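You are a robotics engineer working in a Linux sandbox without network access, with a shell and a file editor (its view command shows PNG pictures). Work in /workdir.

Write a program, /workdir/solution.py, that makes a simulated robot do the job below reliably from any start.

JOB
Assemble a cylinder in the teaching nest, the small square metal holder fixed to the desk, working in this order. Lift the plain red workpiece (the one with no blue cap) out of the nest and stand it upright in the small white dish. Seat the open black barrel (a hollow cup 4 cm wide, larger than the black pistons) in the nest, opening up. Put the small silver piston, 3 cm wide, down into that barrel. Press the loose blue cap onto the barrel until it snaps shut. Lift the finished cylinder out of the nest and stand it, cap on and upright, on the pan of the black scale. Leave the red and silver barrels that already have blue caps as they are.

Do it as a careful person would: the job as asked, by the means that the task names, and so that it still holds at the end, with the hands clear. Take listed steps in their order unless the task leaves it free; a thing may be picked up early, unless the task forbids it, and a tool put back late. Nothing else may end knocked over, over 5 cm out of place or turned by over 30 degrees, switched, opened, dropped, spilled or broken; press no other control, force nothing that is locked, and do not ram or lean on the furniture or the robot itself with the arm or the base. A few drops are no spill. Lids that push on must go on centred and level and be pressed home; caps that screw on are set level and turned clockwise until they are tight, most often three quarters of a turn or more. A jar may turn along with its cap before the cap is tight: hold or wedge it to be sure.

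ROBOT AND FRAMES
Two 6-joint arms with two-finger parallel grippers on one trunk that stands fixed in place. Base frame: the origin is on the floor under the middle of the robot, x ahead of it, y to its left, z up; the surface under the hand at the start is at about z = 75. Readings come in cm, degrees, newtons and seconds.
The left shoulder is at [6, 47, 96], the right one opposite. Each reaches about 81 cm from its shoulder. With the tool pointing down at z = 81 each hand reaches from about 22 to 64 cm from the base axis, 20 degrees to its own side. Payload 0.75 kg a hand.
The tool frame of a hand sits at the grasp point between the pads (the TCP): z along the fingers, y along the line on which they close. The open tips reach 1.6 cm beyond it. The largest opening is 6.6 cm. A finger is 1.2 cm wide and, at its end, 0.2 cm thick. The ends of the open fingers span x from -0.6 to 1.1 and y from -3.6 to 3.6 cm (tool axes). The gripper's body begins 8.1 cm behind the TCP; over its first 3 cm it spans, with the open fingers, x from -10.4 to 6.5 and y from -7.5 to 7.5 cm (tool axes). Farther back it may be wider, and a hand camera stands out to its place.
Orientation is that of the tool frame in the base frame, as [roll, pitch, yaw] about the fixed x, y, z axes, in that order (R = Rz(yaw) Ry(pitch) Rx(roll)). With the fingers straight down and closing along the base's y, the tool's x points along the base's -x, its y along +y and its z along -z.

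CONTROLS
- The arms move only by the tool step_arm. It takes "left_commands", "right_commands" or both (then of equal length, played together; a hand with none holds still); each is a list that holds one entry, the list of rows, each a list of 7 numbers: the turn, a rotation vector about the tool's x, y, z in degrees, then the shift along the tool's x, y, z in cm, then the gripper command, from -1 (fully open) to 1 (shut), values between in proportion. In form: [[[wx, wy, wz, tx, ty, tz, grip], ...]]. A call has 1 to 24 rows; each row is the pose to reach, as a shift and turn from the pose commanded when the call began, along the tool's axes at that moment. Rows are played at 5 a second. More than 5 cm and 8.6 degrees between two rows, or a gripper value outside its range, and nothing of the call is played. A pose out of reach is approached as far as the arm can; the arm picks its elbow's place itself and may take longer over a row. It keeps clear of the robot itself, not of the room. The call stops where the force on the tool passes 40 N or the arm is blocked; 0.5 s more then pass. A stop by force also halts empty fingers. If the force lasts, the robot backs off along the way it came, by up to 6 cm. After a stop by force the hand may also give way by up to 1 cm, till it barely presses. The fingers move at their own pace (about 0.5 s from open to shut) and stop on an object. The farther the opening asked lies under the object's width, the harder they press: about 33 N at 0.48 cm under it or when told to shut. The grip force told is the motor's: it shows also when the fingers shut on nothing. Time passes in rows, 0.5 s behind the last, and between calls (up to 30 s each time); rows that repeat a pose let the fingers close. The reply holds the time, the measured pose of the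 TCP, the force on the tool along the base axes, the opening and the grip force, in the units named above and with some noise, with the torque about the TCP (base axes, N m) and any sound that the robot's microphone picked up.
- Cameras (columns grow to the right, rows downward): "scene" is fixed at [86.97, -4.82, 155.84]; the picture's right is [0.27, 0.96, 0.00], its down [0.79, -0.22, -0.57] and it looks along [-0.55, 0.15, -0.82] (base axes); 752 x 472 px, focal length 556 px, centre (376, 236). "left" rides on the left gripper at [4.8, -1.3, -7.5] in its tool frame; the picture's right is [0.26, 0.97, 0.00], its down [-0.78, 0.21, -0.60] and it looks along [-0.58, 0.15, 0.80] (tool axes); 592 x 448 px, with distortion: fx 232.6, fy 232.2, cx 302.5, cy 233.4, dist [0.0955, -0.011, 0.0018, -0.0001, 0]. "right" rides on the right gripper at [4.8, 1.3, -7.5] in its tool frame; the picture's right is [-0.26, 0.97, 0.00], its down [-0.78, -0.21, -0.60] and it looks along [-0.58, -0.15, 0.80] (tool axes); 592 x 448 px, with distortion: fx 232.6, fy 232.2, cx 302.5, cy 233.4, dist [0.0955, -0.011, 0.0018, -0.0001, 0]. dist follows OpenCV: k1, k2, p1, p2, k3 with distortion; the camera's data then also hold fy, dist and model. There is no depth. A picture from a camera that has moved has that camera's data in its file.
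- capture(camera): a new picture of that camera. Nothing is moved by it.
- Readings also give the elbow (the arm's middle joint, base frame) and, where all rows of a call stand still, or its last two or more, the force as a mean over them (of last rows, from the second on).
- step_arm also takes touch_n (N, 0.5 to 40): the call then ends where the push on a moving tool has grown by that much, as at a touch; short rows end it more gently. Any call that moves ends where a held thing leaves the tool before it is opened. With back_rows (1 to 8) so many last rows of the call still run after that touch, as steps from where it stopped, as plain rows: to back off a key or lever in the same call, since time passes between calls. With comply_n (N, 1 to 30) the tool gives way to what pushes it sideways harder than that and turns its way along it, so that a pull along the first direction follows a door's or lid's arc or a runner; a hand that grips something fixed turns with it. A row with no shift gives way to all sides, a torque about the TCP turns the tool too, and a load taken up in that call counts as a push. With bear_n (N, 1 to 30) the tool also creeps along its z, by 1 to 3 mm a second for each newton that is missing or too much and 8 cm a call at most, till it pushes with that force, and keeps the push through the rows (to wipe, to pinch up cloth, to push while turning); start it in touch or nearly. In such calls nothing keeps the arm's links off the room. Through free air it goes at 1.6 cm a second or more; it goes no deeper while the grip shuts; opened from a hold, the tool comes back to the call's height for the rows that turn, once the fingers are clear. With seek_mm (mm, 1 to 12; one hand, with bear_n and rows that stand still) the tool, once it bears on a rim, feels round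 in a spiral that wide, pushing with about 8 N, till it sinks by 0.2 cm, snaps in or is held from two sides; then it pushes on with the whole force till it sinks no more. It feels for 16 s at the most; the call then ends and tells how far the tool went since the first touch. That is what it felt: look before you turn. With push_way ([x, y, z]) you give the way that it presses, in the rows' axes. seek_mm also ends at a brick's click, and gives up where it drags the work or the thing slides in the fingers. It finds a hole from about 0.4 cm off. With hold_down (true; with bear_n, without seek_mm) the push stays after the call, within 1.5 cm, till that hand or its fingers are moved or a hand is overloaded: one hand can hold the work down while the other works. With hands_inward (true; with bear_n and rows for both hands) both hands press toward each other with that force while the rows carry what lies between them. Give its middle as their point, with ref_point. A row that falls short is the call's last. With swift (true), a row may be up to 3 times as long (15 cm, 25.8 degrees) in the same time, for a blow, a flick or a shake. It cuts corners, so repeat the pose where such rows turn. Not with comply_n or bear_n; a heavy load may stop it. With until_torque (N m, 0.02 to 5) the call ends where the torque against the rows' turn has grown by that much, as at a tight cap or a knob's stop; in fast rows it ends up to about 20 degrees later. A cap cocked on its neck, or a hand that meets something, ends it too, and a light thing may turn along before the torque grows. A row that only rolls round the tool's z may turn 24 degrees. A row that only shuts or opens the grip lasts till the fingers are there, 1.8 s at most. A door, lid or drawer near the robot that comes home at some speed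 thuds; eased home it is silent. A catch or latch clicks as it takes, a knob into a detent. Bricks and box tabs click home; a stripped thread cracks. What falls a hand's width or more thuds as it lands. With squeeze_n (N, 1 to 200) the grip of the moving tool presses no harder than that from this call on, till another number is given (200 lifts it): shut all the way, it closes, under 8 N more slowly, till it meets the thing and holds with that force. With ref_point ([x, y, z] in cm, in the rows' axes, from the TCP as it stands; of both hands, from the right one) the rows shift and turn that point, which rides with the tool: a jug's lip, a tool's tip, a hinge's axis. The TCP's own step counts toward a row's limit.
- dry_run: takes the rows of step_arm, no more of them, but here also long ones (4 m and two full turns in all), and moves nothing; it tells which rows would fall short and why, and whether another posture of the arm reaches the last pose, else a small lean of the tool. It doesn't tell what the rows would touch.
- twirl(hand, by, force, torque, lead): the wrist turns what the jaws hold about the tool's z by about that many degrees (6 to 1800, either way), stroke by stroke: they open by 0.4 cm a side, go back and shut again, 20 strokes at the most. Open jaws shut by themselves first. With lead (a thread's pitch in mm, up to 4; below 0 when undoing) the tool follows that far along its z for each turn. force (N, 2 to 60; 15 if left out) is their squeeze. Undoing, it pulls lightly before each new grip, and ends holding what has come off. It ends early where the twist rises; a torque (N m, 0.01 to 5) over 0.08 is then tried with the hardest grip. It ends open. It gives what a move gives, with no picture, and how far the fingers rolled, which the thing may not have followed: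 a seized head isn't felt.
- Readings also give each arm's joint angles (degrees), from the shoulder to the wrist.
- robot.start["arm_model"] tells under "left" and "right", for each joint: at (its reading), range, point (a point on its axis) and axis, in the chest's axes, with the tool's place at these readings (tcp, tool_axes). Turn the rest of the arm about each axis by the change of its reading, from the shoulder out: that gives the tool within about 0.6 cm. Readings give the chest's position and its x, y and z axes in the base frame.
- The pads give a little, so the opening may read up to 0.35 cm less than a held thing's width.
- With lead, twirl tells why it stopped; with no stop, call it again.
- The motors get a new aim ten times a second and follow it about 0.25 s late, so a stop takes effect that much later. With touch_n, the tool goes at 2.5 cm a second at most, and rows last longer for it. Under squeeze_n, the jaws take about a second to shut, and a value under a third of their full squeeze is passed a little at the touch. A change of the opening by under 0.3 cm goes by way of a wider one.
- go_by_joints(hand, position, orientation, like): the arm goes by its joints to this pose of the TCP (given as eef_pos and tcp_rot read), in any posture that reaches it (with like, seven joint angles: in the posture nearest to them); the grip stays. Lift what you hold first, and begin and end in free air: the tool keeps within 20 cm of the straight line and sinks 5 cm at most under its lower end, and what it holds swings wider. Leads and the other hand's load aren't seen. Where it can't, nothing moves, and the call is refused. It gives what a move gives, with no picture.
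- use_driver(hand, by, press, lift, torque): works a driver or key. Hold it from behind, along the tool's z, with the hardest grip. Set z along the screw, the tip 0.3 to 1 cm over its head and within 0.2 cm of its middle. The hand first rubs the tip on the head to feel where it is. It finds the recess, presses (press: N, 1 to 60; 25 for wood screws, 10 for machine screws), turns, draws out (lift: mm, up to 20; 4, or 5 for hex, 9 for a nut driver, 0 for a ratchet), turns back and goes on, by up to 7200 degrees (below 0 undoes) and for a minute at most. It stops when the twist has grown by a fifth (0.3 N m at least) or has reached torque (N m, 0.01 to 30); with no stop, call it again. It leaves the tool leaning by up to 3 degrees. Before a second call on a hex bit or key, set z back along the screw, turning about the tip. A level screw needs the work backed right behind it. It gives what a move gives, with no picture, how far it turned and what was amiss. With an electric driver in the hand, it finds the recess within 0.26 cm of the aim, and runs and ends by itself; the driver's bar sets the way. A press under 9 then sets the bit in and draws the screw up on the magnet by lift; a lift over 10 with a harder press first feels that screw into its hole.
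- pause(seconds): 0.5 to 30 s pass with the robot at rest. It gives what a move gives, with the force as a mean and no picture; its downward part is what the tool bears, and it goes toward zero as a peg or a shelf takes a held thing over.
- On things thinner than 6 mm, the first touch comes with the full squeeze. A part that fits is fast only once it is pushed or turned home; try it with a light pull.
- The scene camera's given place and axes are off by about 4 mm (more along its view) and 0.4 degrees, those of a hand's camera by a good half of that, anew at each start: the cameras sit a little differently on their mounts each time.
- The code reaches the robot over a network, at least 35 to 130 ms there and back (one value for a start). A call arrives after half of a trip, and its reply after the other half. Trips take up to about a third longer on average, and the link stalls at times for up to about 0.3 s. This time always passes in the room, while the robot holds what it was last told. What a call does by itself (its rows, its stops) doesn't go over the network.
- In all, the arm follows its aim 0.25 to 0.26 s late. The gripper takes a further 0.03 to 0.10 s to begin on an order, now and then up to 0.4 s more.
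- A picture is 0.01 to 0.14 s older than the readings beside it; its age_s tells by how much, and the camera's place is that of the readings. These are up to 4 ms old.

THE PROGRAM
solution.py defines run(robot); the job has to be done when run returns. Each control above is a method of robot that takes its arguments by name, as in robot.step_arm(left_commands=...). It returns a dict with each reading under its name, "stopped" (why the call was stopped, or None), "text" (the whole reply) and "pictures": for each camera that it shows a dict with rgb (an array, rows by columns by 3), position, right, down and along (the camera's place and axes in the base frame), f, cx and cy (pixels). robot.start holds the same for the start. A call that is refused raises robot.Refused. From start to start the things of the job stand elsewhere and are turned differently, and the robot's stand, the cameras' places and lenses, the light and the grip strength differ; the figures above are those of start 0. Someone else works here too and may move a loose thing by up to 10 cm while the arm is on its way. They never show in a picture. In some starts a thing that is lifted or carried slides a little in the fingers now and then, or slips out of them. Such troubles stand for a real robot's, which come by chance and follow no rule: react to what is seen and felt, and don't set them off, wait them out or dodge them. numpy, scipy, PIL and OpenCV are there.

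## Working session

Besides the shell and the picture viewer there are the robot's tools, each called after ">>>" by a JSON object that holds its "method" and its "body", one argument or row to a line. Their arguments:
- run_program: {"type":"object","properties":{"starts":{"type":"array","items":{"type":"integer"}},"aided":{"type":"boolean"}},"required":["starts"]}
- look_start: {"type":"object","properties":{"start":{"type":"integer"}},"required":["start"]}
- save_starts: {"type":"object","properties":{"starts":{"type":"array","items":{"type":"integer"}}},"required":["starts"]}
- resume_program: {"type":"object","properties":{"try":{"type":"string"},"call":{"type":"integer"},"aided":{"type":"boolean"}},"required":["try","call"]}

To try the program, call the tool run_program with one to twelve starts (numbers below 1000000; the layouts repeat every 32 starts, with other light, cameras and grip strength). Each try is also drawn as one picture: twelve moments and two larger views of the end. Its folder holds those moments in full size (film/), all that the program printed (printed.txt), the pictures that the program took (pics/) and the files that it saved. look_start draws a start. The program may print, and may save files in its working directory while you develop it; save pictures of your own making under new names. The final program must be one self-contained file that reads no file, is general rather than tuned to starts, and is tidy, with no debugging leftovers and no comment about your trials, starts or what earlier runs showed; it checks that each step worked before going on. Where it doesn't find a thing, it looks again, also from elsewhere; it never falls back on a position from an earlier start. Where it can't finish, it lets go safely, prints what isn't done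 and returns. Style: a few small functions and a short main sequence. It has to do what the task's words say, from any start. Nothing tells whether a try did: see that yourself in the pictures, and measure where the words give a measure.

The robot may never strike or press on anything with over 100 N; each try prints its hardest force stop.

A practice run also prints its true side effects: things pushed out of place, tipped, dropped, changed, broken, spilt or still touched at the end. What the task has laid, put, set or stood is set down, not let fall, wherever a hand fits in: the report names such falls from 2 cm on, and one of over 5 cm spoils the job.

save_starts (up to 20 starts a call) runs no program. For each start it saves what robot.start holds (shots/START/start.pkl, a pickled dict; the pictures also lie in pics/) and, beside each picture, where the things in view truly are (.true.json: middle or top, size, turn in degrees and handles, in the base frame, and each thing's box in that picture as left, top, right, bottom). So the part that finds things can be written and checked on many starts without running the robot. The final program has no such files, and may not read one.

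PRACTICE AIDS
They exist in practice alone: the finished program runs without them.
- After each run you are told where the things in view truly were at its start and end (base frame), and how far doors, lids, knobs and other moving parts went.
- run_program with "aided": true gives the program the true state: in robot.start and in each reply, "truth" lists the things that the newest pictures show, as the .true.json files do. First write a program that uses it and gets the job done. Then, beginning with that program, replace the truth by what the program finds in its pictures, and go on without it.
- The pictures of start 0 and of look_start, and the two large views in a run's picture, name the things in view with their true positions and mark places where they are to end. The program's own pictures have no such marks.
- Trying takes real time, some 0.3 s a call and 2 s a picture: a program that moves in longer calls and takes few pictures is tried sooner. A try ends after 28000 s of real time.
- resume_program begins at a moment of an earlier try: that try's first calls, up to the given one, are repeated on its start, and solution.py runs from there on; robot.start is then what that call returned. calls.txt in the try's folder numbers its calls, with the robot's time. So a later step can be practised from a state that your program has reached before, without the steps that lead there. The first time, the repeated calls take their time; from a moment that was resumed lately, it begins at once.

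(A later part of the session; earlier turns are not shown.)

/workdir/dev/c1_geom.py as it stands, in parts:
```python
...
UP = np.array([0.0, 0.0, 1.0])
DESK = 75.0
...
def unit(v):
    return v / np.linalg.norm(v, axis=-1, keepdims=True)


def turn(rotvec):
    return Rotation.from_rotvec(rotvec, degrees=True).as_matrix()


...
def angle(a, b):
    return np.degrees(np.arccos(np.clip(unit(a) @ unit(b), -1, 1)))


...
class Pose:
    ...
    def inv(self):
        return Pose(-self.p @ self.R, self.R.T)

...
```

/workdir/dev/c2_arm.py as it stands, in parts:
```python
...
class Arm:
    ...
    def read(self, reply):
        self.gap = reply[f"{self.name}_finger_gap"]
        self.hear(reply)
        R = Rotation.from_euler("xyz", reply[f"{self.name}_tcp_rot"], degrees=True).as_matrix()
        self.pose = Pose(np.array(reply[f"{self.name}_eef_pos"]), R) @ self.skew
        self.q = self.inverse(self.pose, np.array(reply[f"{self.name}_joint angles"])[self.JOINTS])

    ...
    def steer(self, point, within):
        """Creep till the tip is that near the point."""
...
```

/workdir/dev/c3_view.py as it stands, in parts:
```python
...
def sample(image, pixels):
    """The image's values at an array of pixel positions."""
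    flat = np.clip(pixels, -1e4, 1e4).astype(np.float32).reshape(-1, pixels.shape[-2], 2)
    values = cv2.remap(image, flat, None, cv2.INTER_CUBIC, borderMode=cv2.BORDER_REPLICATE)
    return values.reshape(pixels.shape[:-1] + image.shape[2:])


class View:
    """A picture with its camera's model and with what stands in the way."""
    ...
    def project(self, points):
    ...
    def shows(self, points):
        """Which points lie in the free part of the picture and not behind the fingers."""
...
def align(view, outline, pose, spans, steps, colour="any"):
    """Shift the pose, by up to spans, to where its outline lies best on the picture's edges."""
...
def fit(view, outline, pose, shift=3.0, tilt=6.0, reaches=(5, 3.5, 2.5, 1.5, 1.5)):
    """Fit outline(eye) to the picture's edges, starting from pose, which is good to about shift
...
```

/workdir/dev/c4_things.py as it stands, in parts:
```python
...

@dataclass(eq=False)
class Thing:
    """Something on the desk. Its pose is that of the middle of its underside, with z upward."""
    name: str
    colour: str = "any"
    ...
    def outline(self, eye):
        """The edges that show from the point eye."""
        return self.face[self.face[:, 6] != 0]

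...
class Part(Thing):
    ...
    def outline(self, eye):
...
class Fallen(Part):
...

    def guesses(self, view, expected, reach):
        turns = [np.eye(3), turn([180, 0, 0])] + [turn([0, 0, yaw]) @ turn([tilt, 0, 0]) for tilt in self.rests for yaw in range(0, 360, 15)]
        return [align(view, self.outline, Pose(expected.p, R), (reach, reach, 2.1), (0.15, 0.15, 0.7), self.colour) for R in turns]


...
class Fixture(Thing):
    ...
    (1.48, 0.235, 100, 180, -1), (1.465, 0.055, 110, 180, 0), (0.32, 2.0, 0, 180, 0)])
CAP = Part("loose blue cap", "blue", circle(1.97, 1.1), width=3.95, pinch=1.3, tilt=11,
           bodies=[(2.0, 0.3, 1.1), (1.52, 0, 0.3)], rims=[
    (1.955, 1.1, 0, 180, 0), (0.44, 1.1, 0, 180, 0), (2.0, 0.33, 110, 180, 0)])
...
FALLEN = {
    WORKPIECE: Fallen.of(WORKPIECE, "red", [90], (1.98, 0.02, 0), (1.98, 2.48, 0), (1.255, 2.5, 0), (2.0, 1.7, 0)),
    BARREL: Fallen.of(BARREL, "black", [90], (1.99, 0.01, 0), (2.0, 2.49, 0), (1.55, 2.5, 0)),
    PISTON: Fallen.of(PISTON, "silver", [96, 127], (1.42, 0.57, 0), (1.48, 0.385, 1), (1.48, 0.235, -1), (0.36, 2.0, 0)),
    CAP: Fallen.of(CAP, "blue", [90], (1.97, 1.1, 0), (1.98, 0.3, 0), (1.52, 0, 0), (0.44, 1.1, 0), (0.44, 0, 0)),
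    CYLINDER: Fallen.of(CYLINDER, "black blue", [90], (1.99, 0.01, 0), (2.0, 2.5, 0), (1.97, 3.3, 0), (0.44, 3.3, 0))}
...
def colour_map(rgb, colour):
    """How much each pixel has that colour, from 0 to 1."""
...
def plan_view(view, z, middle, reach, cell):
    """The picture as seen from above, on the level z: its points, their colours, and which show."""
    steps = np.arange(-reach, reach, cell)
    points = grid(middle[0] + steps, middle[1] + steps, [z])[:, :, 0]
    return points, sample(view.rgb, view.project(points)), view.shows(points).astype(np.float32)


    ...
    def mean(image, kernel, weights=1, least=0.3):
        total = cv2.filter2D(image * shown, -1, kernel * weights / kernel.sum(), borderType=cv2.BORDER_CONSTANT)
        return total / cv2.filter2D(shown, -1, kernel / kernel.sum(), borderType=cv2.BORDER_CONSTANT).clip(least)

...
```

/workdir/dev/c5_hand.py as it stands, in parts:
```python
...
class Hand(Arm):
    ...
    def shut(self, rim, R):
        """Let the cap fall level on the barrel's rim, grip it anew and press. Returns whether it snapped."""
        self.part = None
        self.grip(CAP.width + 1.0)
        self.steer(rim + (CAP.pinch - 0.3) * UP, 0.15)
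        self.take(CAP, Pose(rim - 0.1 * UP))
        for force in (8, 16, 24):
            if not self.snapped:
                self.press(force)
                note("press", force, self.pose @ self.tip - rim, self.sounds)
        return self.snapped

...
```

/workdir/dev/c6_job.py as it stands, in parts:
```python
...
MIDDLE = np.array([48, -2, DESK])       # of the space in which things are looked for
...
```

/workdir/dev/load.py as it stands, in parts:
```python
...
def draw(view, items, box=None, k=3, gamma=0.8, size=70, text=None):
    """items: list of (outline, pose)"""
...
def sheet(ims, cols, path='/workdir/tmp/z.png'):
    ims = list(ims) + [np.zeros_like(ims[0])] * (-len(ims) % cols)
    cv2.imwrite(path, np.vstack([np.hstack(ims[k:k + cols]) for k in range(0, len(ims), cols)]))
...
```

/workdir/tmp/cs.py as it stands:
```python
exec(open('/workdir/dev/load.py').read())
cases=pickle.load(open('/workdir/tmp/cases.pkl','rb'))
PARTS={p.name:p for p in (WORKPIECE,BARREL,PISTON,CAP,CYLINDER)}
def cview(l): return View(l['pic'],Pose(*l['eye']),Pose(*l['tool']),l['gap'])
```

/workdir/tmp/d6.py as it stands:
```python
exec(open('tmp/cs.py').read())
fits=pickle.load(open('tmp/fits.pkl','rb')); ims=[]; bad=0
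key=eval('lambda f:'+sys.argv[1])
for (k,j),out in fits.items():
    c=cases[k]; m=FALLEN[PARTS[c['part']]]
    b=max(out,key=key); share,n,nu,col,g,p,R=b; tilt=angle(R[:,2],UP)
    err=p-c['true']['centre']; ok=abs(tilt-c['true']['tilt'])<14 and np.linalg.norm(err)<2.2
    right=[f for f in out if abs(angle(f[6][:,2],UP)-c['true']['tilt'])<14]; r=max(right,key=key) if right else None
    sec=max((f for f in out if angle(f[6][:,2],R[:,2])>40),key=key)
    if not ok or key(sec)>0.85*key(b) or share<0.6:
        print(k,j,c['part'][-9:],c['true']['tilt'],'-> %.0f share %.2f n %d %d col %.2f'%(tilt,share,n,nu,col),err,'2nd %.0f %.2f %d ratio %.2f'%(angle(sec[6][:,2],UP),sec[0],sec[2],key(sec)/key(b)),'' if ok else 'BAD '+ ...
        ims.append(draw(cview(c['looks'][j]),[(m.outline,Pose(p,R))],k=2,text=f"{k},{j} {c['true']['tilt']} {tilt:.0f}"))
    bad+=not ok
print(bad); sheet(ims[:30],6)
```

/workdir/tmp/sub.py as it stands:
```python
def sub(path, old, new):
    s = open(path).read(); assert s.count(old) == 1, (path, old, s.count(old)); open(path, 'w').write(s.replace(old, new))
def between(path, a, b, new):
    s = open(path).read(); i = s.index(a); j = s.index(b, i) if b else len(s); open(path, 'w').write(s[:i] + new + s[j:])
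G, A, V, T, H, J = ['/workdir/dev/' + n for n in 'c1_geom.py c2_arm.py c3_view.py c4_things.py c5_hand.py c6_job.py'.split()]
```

```bash
cd /workdir && cat > tmp/d5.py <<'E'
exec(open('tmp/cs.py').read())
from multiprocessing import Pool
cv2.setNumThreads(1)
cand=pickle.load(open('tmp/cand.pkl','rb'))
def one(a):
    k,j=a; c=cases[k]; v=cview(c['looks'][j]); m=FALLEN[PARTS[c['part']]]; out=[]
    cm=colour_map(v.rgb,m.colour); rng=np.random.default_rng(0)
    poses=[Pose(p,R) for p,R in cand[a][0]]
    for rnd in range(3):
        for g,pose in enumerate(poses):
            pose,share=fit(v,m.outline,pose,1.0,10.0)
            marks=m.outline(pose.inv@v.pose.p); pts=pose@marks[:,:3]; pts=pts[v.shows(pts)]
            if len(pts)<5 or pose.p[2]<74.2: continue
            col=sample(cm,v.project(pose.p+0.7*(pts-pose.p))).mean()
            out.append((share,len(pts),rnd,col,g,pose.p,pose.R))
        b=max(out,key=lambda f:(f[0]-0.3)*f[1]*f[3]); best=Pose(b[5],b[6]); ray=unit(best.p-v.pose.p)
        poses=[Pose(best.p+rng.normal(0,0.12,3)+rng.normal(0,1)*ray,turn(rng.normal(0,8,3))@best.R@turn([180*(i%2),0,0])) for i in range(20)]
    return out
with Pool(2) as P: res=P.map(one,list(cand),1)
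pickle.dump(dict(zip(cand,res)),open('tmp/fits.pkl','wb'))
E
time python3 tmp/d5.py;  python3 tmp/d6.py '(f[0]-0.3)*f[1]*f[3]' | cut -c1-170
```

```text
1 2 er piston 127 -> 54 share 0.55 n 250 2 col 1.00 [0.52 0.06 0.33] 2nd 135 0.59 2 ratio 0.75 BAD share 0.59 n 162 2
4 0  blue cap 0 -> 6 share 0.88 n 182 1 col 0.93 [-0.01 -0.03  0.34] 2nd 175 0.66 1 ratio 0.92 
5 0 er piston 0 -> 21 share 0.56 n 302 2 col 1.00 [ 0.2   0.26 -1.74] 2nd 145 0.66 0 ratio 0.69 BAD share 0.58 n 276 1
5 2 er piston 0 -> 4 share 0.57 n 268 1 col 1.00 [-0.1  -0.19 -0.98] 2nd 143 0.65 0 ratio 0.74 
7 2 workpiece 90 -> 93 share 0.52 n 328 1 col 0.73 [-0.16  0.27  0.19] 2nd 87 0.50 1 ratio 0.63 
8 0  blue cap 173 -> 172 share 0.59 n 294 1 col 1.00 [-0.31  0.91 -0.06] 2nd 8 0.65 1 ratio 0.87 
9 0 er piston 127 -> 130 share 0.70 n 184 1 col 1.00 [-0.9   1.6   1.25] 2nd 52 0.45 2 ratio 0.51 BAD share 0.70 n 184 1
9 2 er piston 127 -> 51 share 0.52 n 248 2 col 1.00 [-0.58  2.01  0.8 ] 2nd 131 0.62 2 ratio 0.94 BAD share 0.62 n 168 2
11 0 workpiece 180 -> 176 share 0.77 n 228 2 col 1.00 [0.56 0.6  0.1 ] 2nd 4 0.63 2 ratio 0.94 
11 2 workpiece 180 -> 176 share 0.71 n 224 2 col 1.00 [0.27 0.7  0.01] 2nd 4 0.57 2 ratio 0.91 
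17 2 er piston 127 -> 56 share 0.53 n 248 2 col 1.00 [0.06 0.47 0.41] 2nd 114 0.60 2 ratio 0.97 BAD share 0.60 n 188 2
18 0 ck barrel 90 -> 88 share 0.79 n 196 2 col 0.93 [ 0.51  0.72 -0.1 ] 2nd 100 0.59 1 ratio 0.93 
18 2 ck barrel 90 -> 90 share 0.81 n 196 1 col 1.00 [ 0.69  0.51 -0.03] 2nd 91 0.60 2 ratio 0.85 
19 2 workpiece 102 -> 92 share 0.49 n 248 1 col 1.00 [ 1.2   0.31 -0.8 ] 2nd 93 0.42 2 ratio 0.81 
21 0 er piston 96 -> 99 share 0.81 n 190 2 col 0.85 [-1.12 -0.13  0.4 ] 2nd 81 0.61 2 ratio 0.93 
22 0 ck barrel 90 -> 90 share 0.73 n 196 2 col 0.91 [ 0.15 -0.71  0.23] 2nd 98 0.56 2 ratio 0.93 
24 0  blue cap 0 -> 6 share 0.88 n 184 2 col 0.95 [-0.12  0.05  0.65] 2nd 175 0.64 0 ratio 0.87 
28 0 er piston 0 -> 24 share 0.61 n 304 2 col 1.00 [ 0.18  0.22 -1.48] 2nd 176 0.65 2 ratio 0.60 BAD share 0.58 n 308 1
30 2  blue cap 0 -> 4 share 0.85 n 186 2 col 0.92 [ 0.01 -0.01  0.29] 2nd 175 0.64 2 ratio 0.91 
31 0 er piston 0 -> 24 share 0.59 n 306 2 col 1.00 [ 0.29 -0.13 -1.31] 2nd 152 0.66 1 ratio 0.64 BAD share 0.62 n 276 2
32 0 ck barrel 90 -> 90 share 0.82 n 196 2 col 0.98 [ 0.15  0.05 -0.24] 2nd 88 0.65 0 ratio 0.98 
35 2 er piston 127 -> 54 share 0.69 n 194 2 col 0.75 [-0.14  0.43  0.17] 2nd 125 0.67 2 ratio 0.75 BAD share 0.67 n 192 2
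41 2  blue cap 180 -> 1 share 0.88 n 208 1 col 1.00 [ 4.54 -0.63  2.39] 2nd 179 0.54 2 ratio 0.58 BAD share 0.54 n 296 2
43 0 ck barrel 90 -> 91 share 0.64 n 286 2 col 0.94 [ 0.23 -0.1  -0.34] 2nd 89 0.73 1 ratio 0.86 
44 0 workpiece 0 -> 25 share 0.84 n 252 1 col 0.97 [ 0.39  0.11 -0.06] 2nd 158 0.81 2 ratio 0.66 BAD share 0.66 n 254 0
10
real	2m37.511s
user	5m8.262s
sys	0m0.667s
```

View /workdir/tmp/z.png

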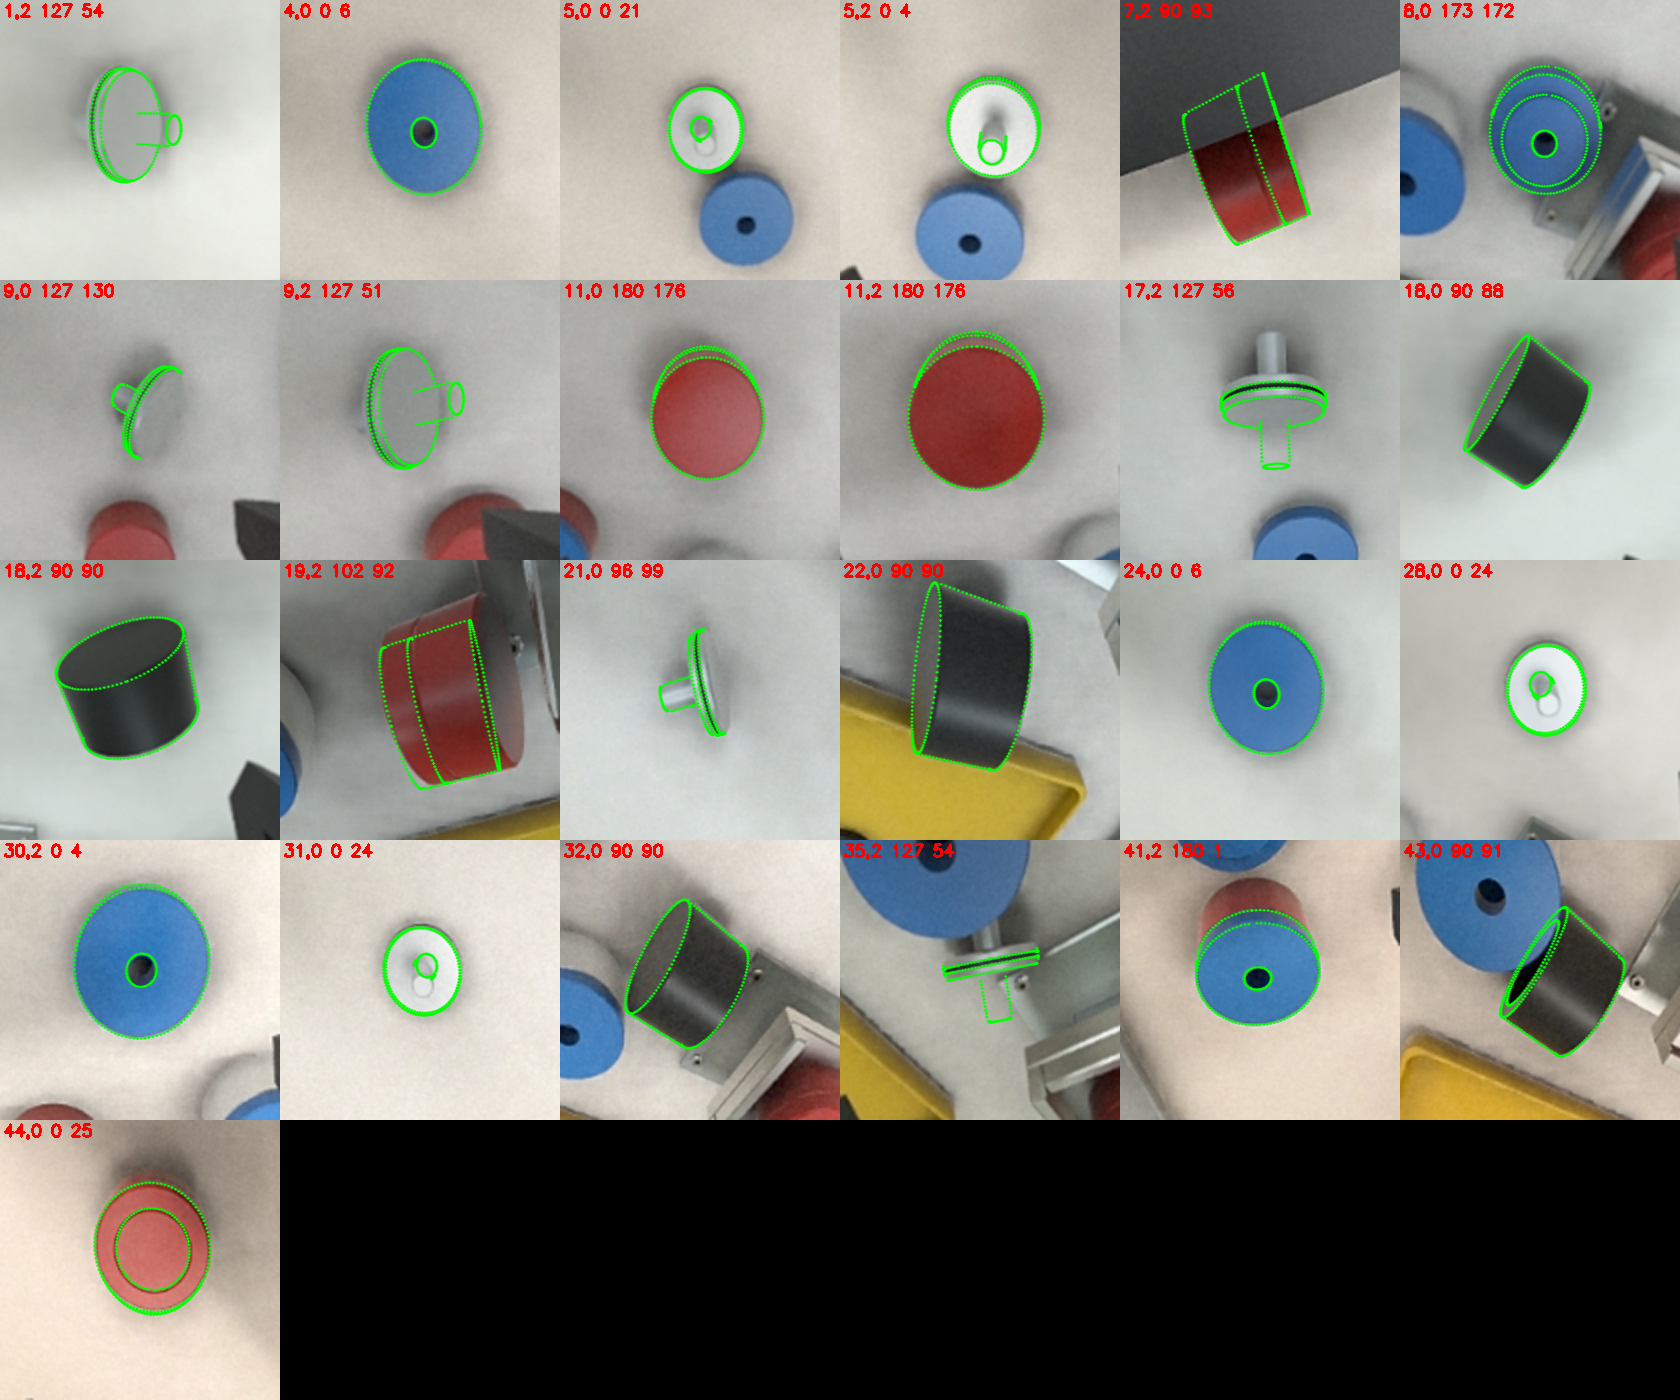

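```bash
cd /workdir; cat tmp/k2.py; for r in 021 022 023 024 025; do python3 tmp/k2.py $r 2>&1 | cut -c1-230; done
```

```text
import pickle,glob,sys,numpy as np
names=['red workpiece','black cylinder barrel','silver piston','blue barrel cap']
for pat in sys.argv[1:]:
  for d in sorted(glob.glob(f'/workdir/runs/{pat}_*')):
    try: L=pickle.load(open(d+'/log.pkl','rb'))
    except Exception: continue
    for i,e in enumerate(L):
        s=e['r'].get('stopped')
        if s:
            h='left' if 'left_commands' in e['kw'] else 'right'
            st=L[i-1].get('state',{}).get('hands',[{},{}])[h=='right']
            print(d[-11:],i,h,st.get('part'),len(e['kw'].get(h+'_commands',[[]])[0]),s[:58],next(x['r'][h+'_eef_pos'] for x in L[i-1::-1] if h+'_eef_pos' in x['r']),'->',e['r'][h+'_eef_pos'],e['r'].get('heard'), e['r']['clock'])
            nm={'WORKPIECE':[0],'BARREL':[1],'PISTON':[2],'CAP':[3],'CYLINDER':[1,3]}.get(st.get('part'),[])
            for j in range(i,min(len(L),i+8)):
                ts=[(t['centre'],t['tilt']) for t in L[j]['r'].get('truth',[]) if t['name'] in [names[k] for k in nm] and 'centre' in t and t['centre'][2]!=77.8 and t['centre'][2]!=76.2 or t['name']in [names[k] for k in nm if k<3] and 'centre' in t]
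                if L[j]['call']=='capture' and ts: print('      ',j,ts); break
/022_start2 22 right WORKPIECE 8 stopped in row 8 (right hand): the held thing left the too [47.7, -6.68, 82.35] -> [47.88, -6.65, 85.47] None 34.5
       27 [([48.1, -6.6, 80.0], 0)]
/022_start2 82 right BARREL 8 stopped in row 8 (right hand): the held thing left the too [56.91, -23.93, 78.24] -> [56.91, -24.01, 81.09] None 138.0
       88 [([56.6, -23.8, 76.2], 0)]
/022_start2 240 right CAP 23 stopped in row 20 (right hand): the held thing left the to [64.92, -24.4, 80.68] -> [46.22, -7.82, 88.74] None 408.7
       245 [([42.8, -11.1, 75.5], 180)]
/023_start1 188 left CYLINDER 19 stopped in row 16 (left hand): the held thing left the too [48.3, -5.86, 84.36] -> [56.81, 10.92, 87.73] None 337.8
       191 [([57.1, 7.4, 78.0], 0), ([57.1, 7.4, 79.6], 0)]
/023_start2 20 right WORKPIECE 19 stopped in row 13 (right hand): the held thing left the to [47.72, -6.76, 85.07] -> [33.91, 8.54, 86.63] None 37.8
       23 [([42.0, 1.7, 76.2], 0)]
/023_start2 48 left WORKPIECE 8 stopped in row 8 (left hand): the held thing left the tool [41.94, 0.8, 78.4] -> [41.76, 0.72, 80.81] None 89.8
       54 [([41.8, 1.4, 76.2], 0)]
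/023_start8 165 left CYLINDER 8 stopped in row 8 (left hand): the held thing left the tool [49.01, -4.99, 82.1] -> [49.07, -5.13, 85.42] None 275.4
       169 [([46.3, -6.7, 80.0], 0), ([46.3, -6.7, 81.7], 0)]
/025_start0 134 right CAP 20 stopped in row 16 (right hand): the held thing left the to [65.21, -14.44, 80.76] -> [51.8, 0.15, 88.33] None 227.4
       137 [([54.8, -2.2, 76.1], 25)]
```

```bash
cd /workdir && cat > tmp/k5.py <<'E'
import glob,re,numpy as np,sys
np.set_printoptions(precision=2,suppress=True)
for d in sorted(g for p in sys.argv[1:] for g in glob.glob(f'/workdir/runs/{p}_*')):
    last=None; part=None
    for l in open(d+'/notes.txt'):
        m=re.match(r'\[(\d+)\] plan (.*?) (left|right)',l)
        if m: part=m[2]; last=None
        m=re.match(r'\[(\d+)\] (\w+) held \[(.*?)\] \[(.*?)\] (\S+) (\S+)',l)
        if m:
            p=np.array(m[3].split(),float); a=np.array(m[4].split(),float)
            if last is None:
                if 'cap' in part: print(d[-11:],m[1],'first',part,p,a,'depth %.2f'%((np.array([0.3,0,1.1])-p)@a),m[5])
            elif np.linalg.norm(p-last[0])>0.25 or np.degrees(np.arccos(min(1,a@last[1]/np.linalg.norm(a)/np.linalg.norm(last[1]))))>6: print(d[-11:],m[1],'   MOVED',part,last[0],'->',p,last[1],a,m[5])
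            last=p,a
E
python3 tmp/k5.py 023 025 026 | cut -c1-200
```

```text
/023_start1 133 first loose blue cap [ 0.87 -0.    2.3 ] [-0.46 -0.   -0.89] depth 1.33 0.95
023_start10 64    MOVED black barrel [ 0.91 -0.01  3.01] -> [1.03 0.01 3.36] [-0.27  0.   -0.96] [-0.26 -0.01 -0.97] 0.75
023_start10 131 first loose blue cap [ 0.88 -0.01  2.19] [-0.47  0.   -0.88] depth 1.23 0.92
023_start11 120 first loose blue cap [ 1.08 -0.01  2.02] [-0.64  0.01 -0.77] depth 1.21 0.95
023_start12 151 first loose blue cap [ 0.89 -0.01  2.16] [-0.48  0.   -0.88] depth 1.22 0.88
023_start13 126 first loose blue cap [ 1.07 -0.02  2.07] [-0.64  0.01 -0.77] depth 1.24 0.92
023_start14 22    MOVED red workpiece [ 0.98 -0.    2.81] -> [ 1.12 -0.01  3.28] [-0.37 -0.   -0.93] [-0.36  0.   -0.93] 0.89
023_start14 131 first loose blue cap [ 1.   -0.03  2.1 ] [-0.65  0.02 -0.76] depth 1.22 0.97
/023_start2 75    MOVED red workpiece [ 0.69 -0.02  3.12] -> [ 0.78 -0.02  3.58] [-0.17  0.01 -0.98] [-0.18  0.01 -0.98] 0.82
/023_start2 197 first loose blue cap [1.02 0.   2.25] [-0.47 -0.02 -0.88] depth 1.35 0.91
/023_start4 134 first loose blue cap [ 1.3  -0.01  1.87] [-0.79 -0.   -0.62] depth 1.27 0.86
/023_start6 166 first loose blue cap [1.12 0.01 2.06] [-0.64 -0.01 -0.77] depth 1.26 0.96
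/023_start7 99    MOVED silver piston [ 1.76 -0.07  2.  ] -> [ 1.75 -0.02  1.75] [-0.78  0.02 -0.63] [-0.74  0.01 -0.67] 0.91
/023_start7 167 first loose blue cap [1.25 0.   2.06] [-0.65 -0.   -0.76] depth 1.35 0.98
/023_start8 122 first loose blue cap [ 0.91 -0.02  2.14] [-0.47  0.   -0.88] depth 1.20 0.97
/023_start9 123 first loose blue cap [ 0.9  -0.    2.16] [-0.46 -0.   -0.89] depth 1.22 0.93
/025_start0 133 first loose blue cap [ 1.55 -0.01  2.23] [-0.71  0.   -0.7 ] depth 1.68 0.96
/025_start1 20    MOVED red workpiece [ 0.92 -0.    3.04] -> [ 0.99 -0.    3.34] [-0.28  0.   -0.96] [-0.28 -0.   -0.96] 0.89
/025_start1 137 first loose blue cap [0.93 0.   2.29] [-0.47 -0.   -0.88] depth 1.34 0.94
025_start15 125 first loose blue cap [ 1.02 -0.01  2.21] [-0.47 -0.   -0.88] depth 1.32 0.92
025_start16 141 first loose blue cap [ 0.99 -0.    2.19] [-0.47  0.   -0.88] depth 1.28 0.96
025_start17 132 first loose blue cap [0.99 0.01 2.05] [-0.64 -0.01 -0.77] depth 1.17 0.98
025_start18 35    MOVED red workpiece [1.68 0.13 3.  ] -> [ 1.9 -0.   3.5] [-0.57 -0.07 -0.82] [-0.56 -0.   -0.83] 0.93
025_start18 136 first loose blue cap [ 1.   -0.02  2.17] [-0.55 -0.   -0.83] depth 1.27 0.97
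025_start19 62    MOVED black barrel [ 1.29 -0.03  2.74] -> [ 1.5  -0.01  3.21] [-0.47  0.01 -0.88] [-0.46 -0.   -0.89] 0.75
025_start19 133 first loose blue cap [ 1.2  -0.02  2.06] [-0.64  0.02 -0.77] depth 1.32 0.93
025_start19 135    MOVED loose blue cap [ 1.2  -0.02  2.06] -> [ 1.47 -0.01  2.45] [-0.64  0.02 -0.77] [-0.65  0.   -0.76] 0.9
/025_start2 56    MOVED black barrel [ 0.93 -0.01  2.97] -> [ 1.06 -0.01  3.74] [-0.28  0.   -0.96] [-0.2   0.   -0.98] 0.83
/025_start2 122 first loose blue cap [ 0.81 -0.    2.15] [-0.47 -0.   -0.88] depth 1.16 0.97
/025_start3 61    MOVED black barrel [ 1.05 -0.02  2.98] -> [1.29 0.   3.89] [-0.28  0.   -0.96] [-0.3  -0.   -0.95] 0.79
/025_start3 133 first loose blue cap [ 0.72 -0.01  2.31] [-0.46  0.   -0.89] depth 1.27 0.96
/025_start6 127 first loose blue cap [1.2  0.01 2.18] [-0.64 -0.   -0.77] depth 1.41 0.96
/025_start7 131 first loose blue cap [1.06 0.02 2.31] [-0.55 -0.01 -0.84] depth 1.43 0.97
/025_start8 59    MOVED black barrel [ 0.94 -0.02  2.92] -> [ 1.03 -0.02  3.28] [-0.28  0.   -0.96] [-0.26  0.   -0.97] 0.72
/025_start8 135 first loose blue cap [ 0.91 -0.02  2.19] [-0.46  0.01 -0.89] depth 1.25 0.97
/026_start1 21 first loose blue cap [ 0.92 -0.    2.19] [-0.47 -0.   -0.88] depth 1.25 0.96
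026_start11 24 first loose blue cap [ 0.88 -0.01  2.08] [-0.56 -0.02 -0.83] depth 1.14 0.43
026_start13 20 first loose blue cap [ 1.18 -0.02  2.24] [-0.57  0.01 -0.82] depth 1.44 0.9
026_start14 22 first loose blue cap [ 0.91 -0.    2.18] [-0.55  0.   -0.83] depth 1.23 0.93
026_start16 22 first loose blue cap [1.04 0.   2.24] [-0.47 -0.   -0.88] depth 1.35 0.94
026_start18 21 first loose blue cap [ 1.03 -0.    2.07] [-0.56 -0.   -0.83] depth 1.21 0.95
/026_start2 24 first loose blue cap [0.87 0.02 2.29] [-0.47 -0.04 -0.88] depth 1.32 0.93
/026_start3 23 first loose blue cap [ 0.63 -0.02  2.38] [-0.47  0.01 -0.88] depth 1.28 0.93
/026_start5 20 first loose blue cap [ 1.09 -0.02  2.13] [-0.56 -0.   -0.83] depth 1.30 0.96
/026_start6 22 first loose blue cap [1.01 0.01 2.12] [-0.63 -0.   -0.77] depth 1.23 0.96
/026_start8 21 first loose blue cap [ 0.89 -0.03  2.18] [-0.47  0.01 -0.88] depth 1.23 0.96
/026_start9 20 first loose blue cap [ 0.96 -0.01  2.26] [-0.38 -0.01 -0.93] depth 1.33 0.91
```

```bash
cd /workdir && cat > tmp/p1.py <<'E'
exec(open('tmp/sub.py').read())
between(T,'    def guesses(self, view, expected, reach):','''

@dataclass(eq=False)
class Fixture''','''    def weigh(self, view, guess):
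        """Fit it from the guess. Returns how much speaks for the result, the pose, and the share found."""
        pose, share = fit(view, self.outline, guess, 1.0, 10.0)
        points = pose @ self.outline(pose.inv @ view.pose.p)[:, :3]
        colour = colour_map(sample(view.rgb, view.project(0.7 * points + 0.3 * pose.p)), self.colour).mean()
        unrest = np.abs(angle(pose.axis, UP) - np.r_[0, self.rests, 180]).min() / 40 + max(0, DESK - pose.p[2])
        return (share - 0.3) * view.shows(points).sum() * colour / (1 + unrest ** 2), pose, share

    def locate(self, view, expected, reach):
        ends, dice = (np.eye(3), turn([180, 0, 0])), np.random.default_rng(0)
        sides = [turn([0, 0, yaw]) @ turn([tilt, 0, 0]) for tilt in self.rests for yaw in range(0, 360, 15)]
        guesses = [align(view, self.outline, Pose(expected.p, R), (reach, reach, 1), (0.15, 0.15, 1), self.colour)
                   for R in (*ends, *sides)]
        for _ in range(3):
            _, best, share = max((self.weigh(view, guess) for guess in guesses), key=lambda found: found[0])
            guesses = [best] + [Pose(best.p + dice.normal(0, 0.12, 3) + dice.normal() * unit(best.p - view.pose.p),
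                                     turn(dice.normal(0, 8, 3)) @ best.R @ end) for end in ends * 10]
        return best, share
''')
sub(T,'''(1.42, 0.57, 0), (1.48, 0.385, 1)''','''(1.44, 0.03, 0), (1.42, 0.57, 0), (1.48, 0.385, 1)''')
sub(T,'''width=3.95, pinch=1.3,''','''width=3.95, pinch=1.0,''')
sub(H,'''self.steer(rim + (CAP.pinch - 0.3) * UP, 0.15)''','''self.steer(rim + CAP.pinch * UP, 0.15)''')
E
python3 tmp/p1.py
cat > tmp/d3.py <<'E'
exec(open('tmp/cs.py').read())
from multiprocessing import Pool
cv2.setNumThreads(1)
def one(a):
    k,j=a; c=cases[k]; v=cview(c['looks'][j]); m=FALLEN[PARTS[c['part']]]
    mid=np.r_[c['true']['centre'][:2]+np.random.default_rng(k).uniform(-1.2,1.2,2),76.5]; t=time.time()
    pose,share=m.locate(v,Pose(mid),2.7)
    return pose.p,pose.R,share,time.time()-t
jobs=[(k,j) for k,c in enumerate(cases) for j in (0,2) if len(sys.argv)<2 or sys.argv[1] in c['part']]
with Pool(2) as P: res=P.map(one,jobs,1)
ims=[]
for (k,j),(p,R,share,t) in zip(jobs,res):
    c=cases[k]; m=FALLEN[PARTS[c['part']]]; tilt=angle(R[:,2],UP); err=p+R[:,2]*0.7*('pis' in c['part'])-c['true']['centre']
    ok=abs(tilt-c['true']['tilt'])<14 and np.linalg.norm(err)<2.2
    if not ok or share<0.55 or abs(err[2])>0.7:
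        print(k,j,c['part'][-9:],c['true']['tilt'],'-> %.0f share %.2f'%(tilt,share),err,'' if ok else 'BAD')
        ims.append(draw(cview(c['looks'][j]),[(m.outline,Pose(p,R))],k=2,text=f"{k},{j} {c['true']['tilt']} {tilt:.0f}"))
print(np.mean([r[3] for r in res])); sheet(ims[:30],6)
E
time python3 tmp/d3.py
cat > tmp/d8.py <<'E'
exec(open('tmp/cs.py').read())
def changes(before, after, colour):
    (points, old, _), (_, new, _) = (plan_view(view, DESK + 1.3, MIDDLE, 40, 0.25) for view in (before, after))
    kernel=np.ones((3,3))
    change = np.maximum(new - cv2.dilate(old, kernel), cv2.erode(old, kernel) - new).max(2)
    score = cv2.GaussianBlur((change - 0.04).clip(0, 0.3) * colour_map(new, colour), (0, 0), 4)
    peaks = (score == cv2.dilate(score, np.ones((17, 17)))) & (score > 0.003)
    return sorted(zip(score[peaks],points[peaks]),key=lambda x:-x[0]),score
ims=[]
for k,c in enumerate(cases):
    m=FALLEN[PARTS[c['part']]]; pk,score=changes(View(c['before']),View(c['after']),m.colour); t=np.array(c['true']['centre'])
    hit=[i for i,(s,p) in enumerate(pk) if np.linalg.norm((p-t)[:2])<3]
    print(k,c['part'][-9:],c['true']['tilt'],t,'rank',hit[:1],'%.3f'%pk[hit[0]][0] if hit else '',(pk[hit[0]][1]-t)[:2] if hit else '','others',[('%.3f'%s,p[:2].round().tolist()) for i,(s,p) in enumerate(pk[:4]) if i not in hit[:1]])
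E
python3 tmp/d8.py
```

```text
5 0 er piston 0 -> 4 share 0.65 [ 0.19  0.21 -0.97] 
7 2 workpiece 90 -> 93 share 0.50 [0.22 0.32 0.41] 
14 0 ck barrel 0 -> 5 share 0.83 [ 0.39  0.93 -0.82] 
14 2 ck barrel 0 -> 4 share 0.89 [-0.21  0.44 -0.85] 
28 0 er piston 0 -> 4 share 0.64 [ 0.15  0.25 -0.91] 
29 2 workpiece 170 -> 155 share 0.75 [0.12 0.52 0.21] BAD
31 0 er piston 0 -> 3 share 0.64 [ 0.27 -0.09 -0.74] 
40 2 ck barrel 17 -> 94 share 0.54 [-0.61 -0.05  0.65] BAD
9.94621418317159
0  blue cap 0 [35.4 -8.  75.5] rank [0] 0.269 [0.35 0.25] others []
1 er piston 127 [ 37.7 -16.6  75.9] rank [0] 0.179 [0.3 1.1] others [('0.040', [28.0, -40.0])]
2 ck barrel 0 [ 38.2 -14.6  76.2] rank [0] 0.259 [ 0.55 -1.4 ] others []
3 workpiece 0 [ 45.3 -14.5  76.2] rank [0] 0.280 [ 0.45 -0.75] others []
4  blue cap 0 [38.9 -9.9 75.5] rank [0] 0.264 [ 0.35 -0.85] others []
5 er piston 0 [ 36.8 -13.1  76. ] rank [0] 0.130 [ 0.45 -1.15] others []
6 ck barrel 180 [46.2 -8.9 76.2] rank [0] 0.262 [-0.45  0.15] others [('0.018', [22.0, -18.0]), ('0.008', [20.0, -12.0]), ('0.007', [16.0, -16.0])]
7 workpiece 90 [20.4 -4.5 77. ] rank [0] 0.246 [ 0.35 -0.25] others []
8  blue cap 173 [47.8 -6.7 75.8] rank [0] 0.245 [ 0.95 -0.8 ] others []
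9 er piston 127 [34.6 -4.6 75.9] rank [1] 0.166 [ 1.4 -0.4] others [('0.242', [45.0, -1.0])]
10 ck barrel 0 [42.5  2.8 76.2] rank [0] 0.263 [-0.5 -0.3] others []
11 workpiece 180 [ 42.6 -14.6  76.2] rank [0] 0.279 [ 0.15 -0.4 ] others []
12  blue cap 180 [ 41.1 -15.1  75.5] rank [0] 0.264 [-0.6   0.85] others []
13 er piston 128 [ 36.7 -12.8  75.9] rank [1] 0.183 [-0.2   0.55] others [('0.276', [51.0, -7.0]), ('0.104', [44.0, -3.0])]
14 ck barrel 0 [48.1  0.3 76.2] rank [0] 0.275 [-1.1   0.45] others []
15 workpiece 0 [ 49.1 -20.7  76.2] rank [0] 0.275 [-1.1   0.45] others []
16  blue cap 0 [ 42.  -10.7  75.5] rank [0] 0.250 [-0.5  -0.55] others []
17 er piston 127 [ 40.3 -17.   75.9] rank [0] 0.226 [0.45 0.  ] others []
18 ck barrel 90 [37.1  1.5 77. ] rank [0] 0.276 [-1.1  -0.25] others [('0.004', [43.0, -12.0])]
19 workpiece 102 [ 50.8 -11.6  77.2] rank [0] 0.249 [-1.55 -0.65] others []
20  blue cap 173 [48.2 -6.7 75.8] rank [0] 0.233 [-0.45 -0.05] others []
21 er piston 96 [ 27.5 -13.   76.4] rank [0] 0.203 [-0.5  0.5] others [('0.023', [18.0, -31.0]), ('0.004', [48.0, -2.0])]
22 ck barrel 90 [54.5 -6.6 77. ] rank [0] 0.234 [-0.75  0.35] others [('0.022', [12.0, -25.0]), ('0.010', [16.0, -33.0]), ('0.007', [8.0, -34.0])]
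23 workpiece 0 [ 33.1 -25.8  76.2] rank [0] 0.276 [-0.85  0.3 ] others []
24  blue cap 0 [ 34.4 -14.9  75.5] rank [0] 0.264 [-1.15  0.4 ] others []
25 er piston 127 [ 34.3 -15.6  77. ] rank [0] 0.141 [-1.8  1.1] others [('0.116', [26.0, -24.0]), ('0.079', [18.0, -34.0]), ('0.069', [18.0, -27.0])]
26 ck barrel 0 [ 41.9 -10.4  76.2] rank [0] 0.272 [-1.4   0.65] others [('0.059', [27.0, -26.0]), ('0.053', [18.0, -26.0]), ('0.048', [25.0, -22.0])]
27 workpiece 0 [ 34.8 -24.9  76.2] rank [0] 0.272 [-1.3  0.4] others []
28 er piston 0 [ 41.  -12.7  76. ] rank [0] 0.151 [1.   1.95] others []
29 workpiece 170 [ 41.7 -10.5  76.6] rank [0] 0.258 [-0.7  -1.25] others []
30  blue cap 0 [ 44.  -14.4  75.5] rank [0] 0.268 [ 0.75 -0.35] others []
31 er piston 0 [ 33.6 -21.3  76. ] rank [0] 0.201 [ 1.4  -0.45] others []
32 ck barrel 90 [47.1 -7.9 77. ] rank [0] 0.234 [-0.85  0.65] others []
33 workpiece 90 [36.6 -2.7 77. ] rank [0] 0.262 [-1.1   1.45] others []
34  blue cap 180 [ 35.1 -17.5  75.5] rank [0] 0.270 [0.4  0.25] others []
35 er piston 127 [ 55.8 -12.4  75.9] rank [0] 0.071 [1.45 1.4 ] others []
36 ck barrel 180 [59.6 -8.4 76.2] rank [0] 0.264 [0.15 0.15] others []
37 workpiece 180 [ 49.2 -12.3  76.2] rank [0] 0.237 [-0.7 -2.2] others []
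38  blue cap 0 [41.4 -8.3 75.5] rank [0] 0.257 [-0.15  0.3 ] others []
39 er piston 0 [ 39.2 -18.5  76. ] rank [2] 0.092 [1.05 1.25] others [('0.275', [46.0, -8.0]), ('0.095', [47.0, 3.0]), ('0.012', [38.0, -9.0])]
40 ck barrel 17 [39.9 -4.6 76.8] rank [0] 0.279 [-0.9 -0.4] others []
41  blue cap 180 [ 40.5 -18.6  75.5] rank [0] 0.265 [1.25 0.1 ] others []
42 er piston 127 [35.  -5.6 75.9] rank [0] 0.239 [1.25 0.35] others []
43 ck barrel 90 [46.6 -7.9 77. ] rank [0] 0.278 [ 0.65 -0.85] others []
44 workpiece 0 [ 23.  -14.4  76.2] rank [0] 0.276 [ 0.75 -0.85] others [('0.078', [49.0, -19.0])]
real	7m32.339s
user	13m57.736s
sys	0m50.596s
```

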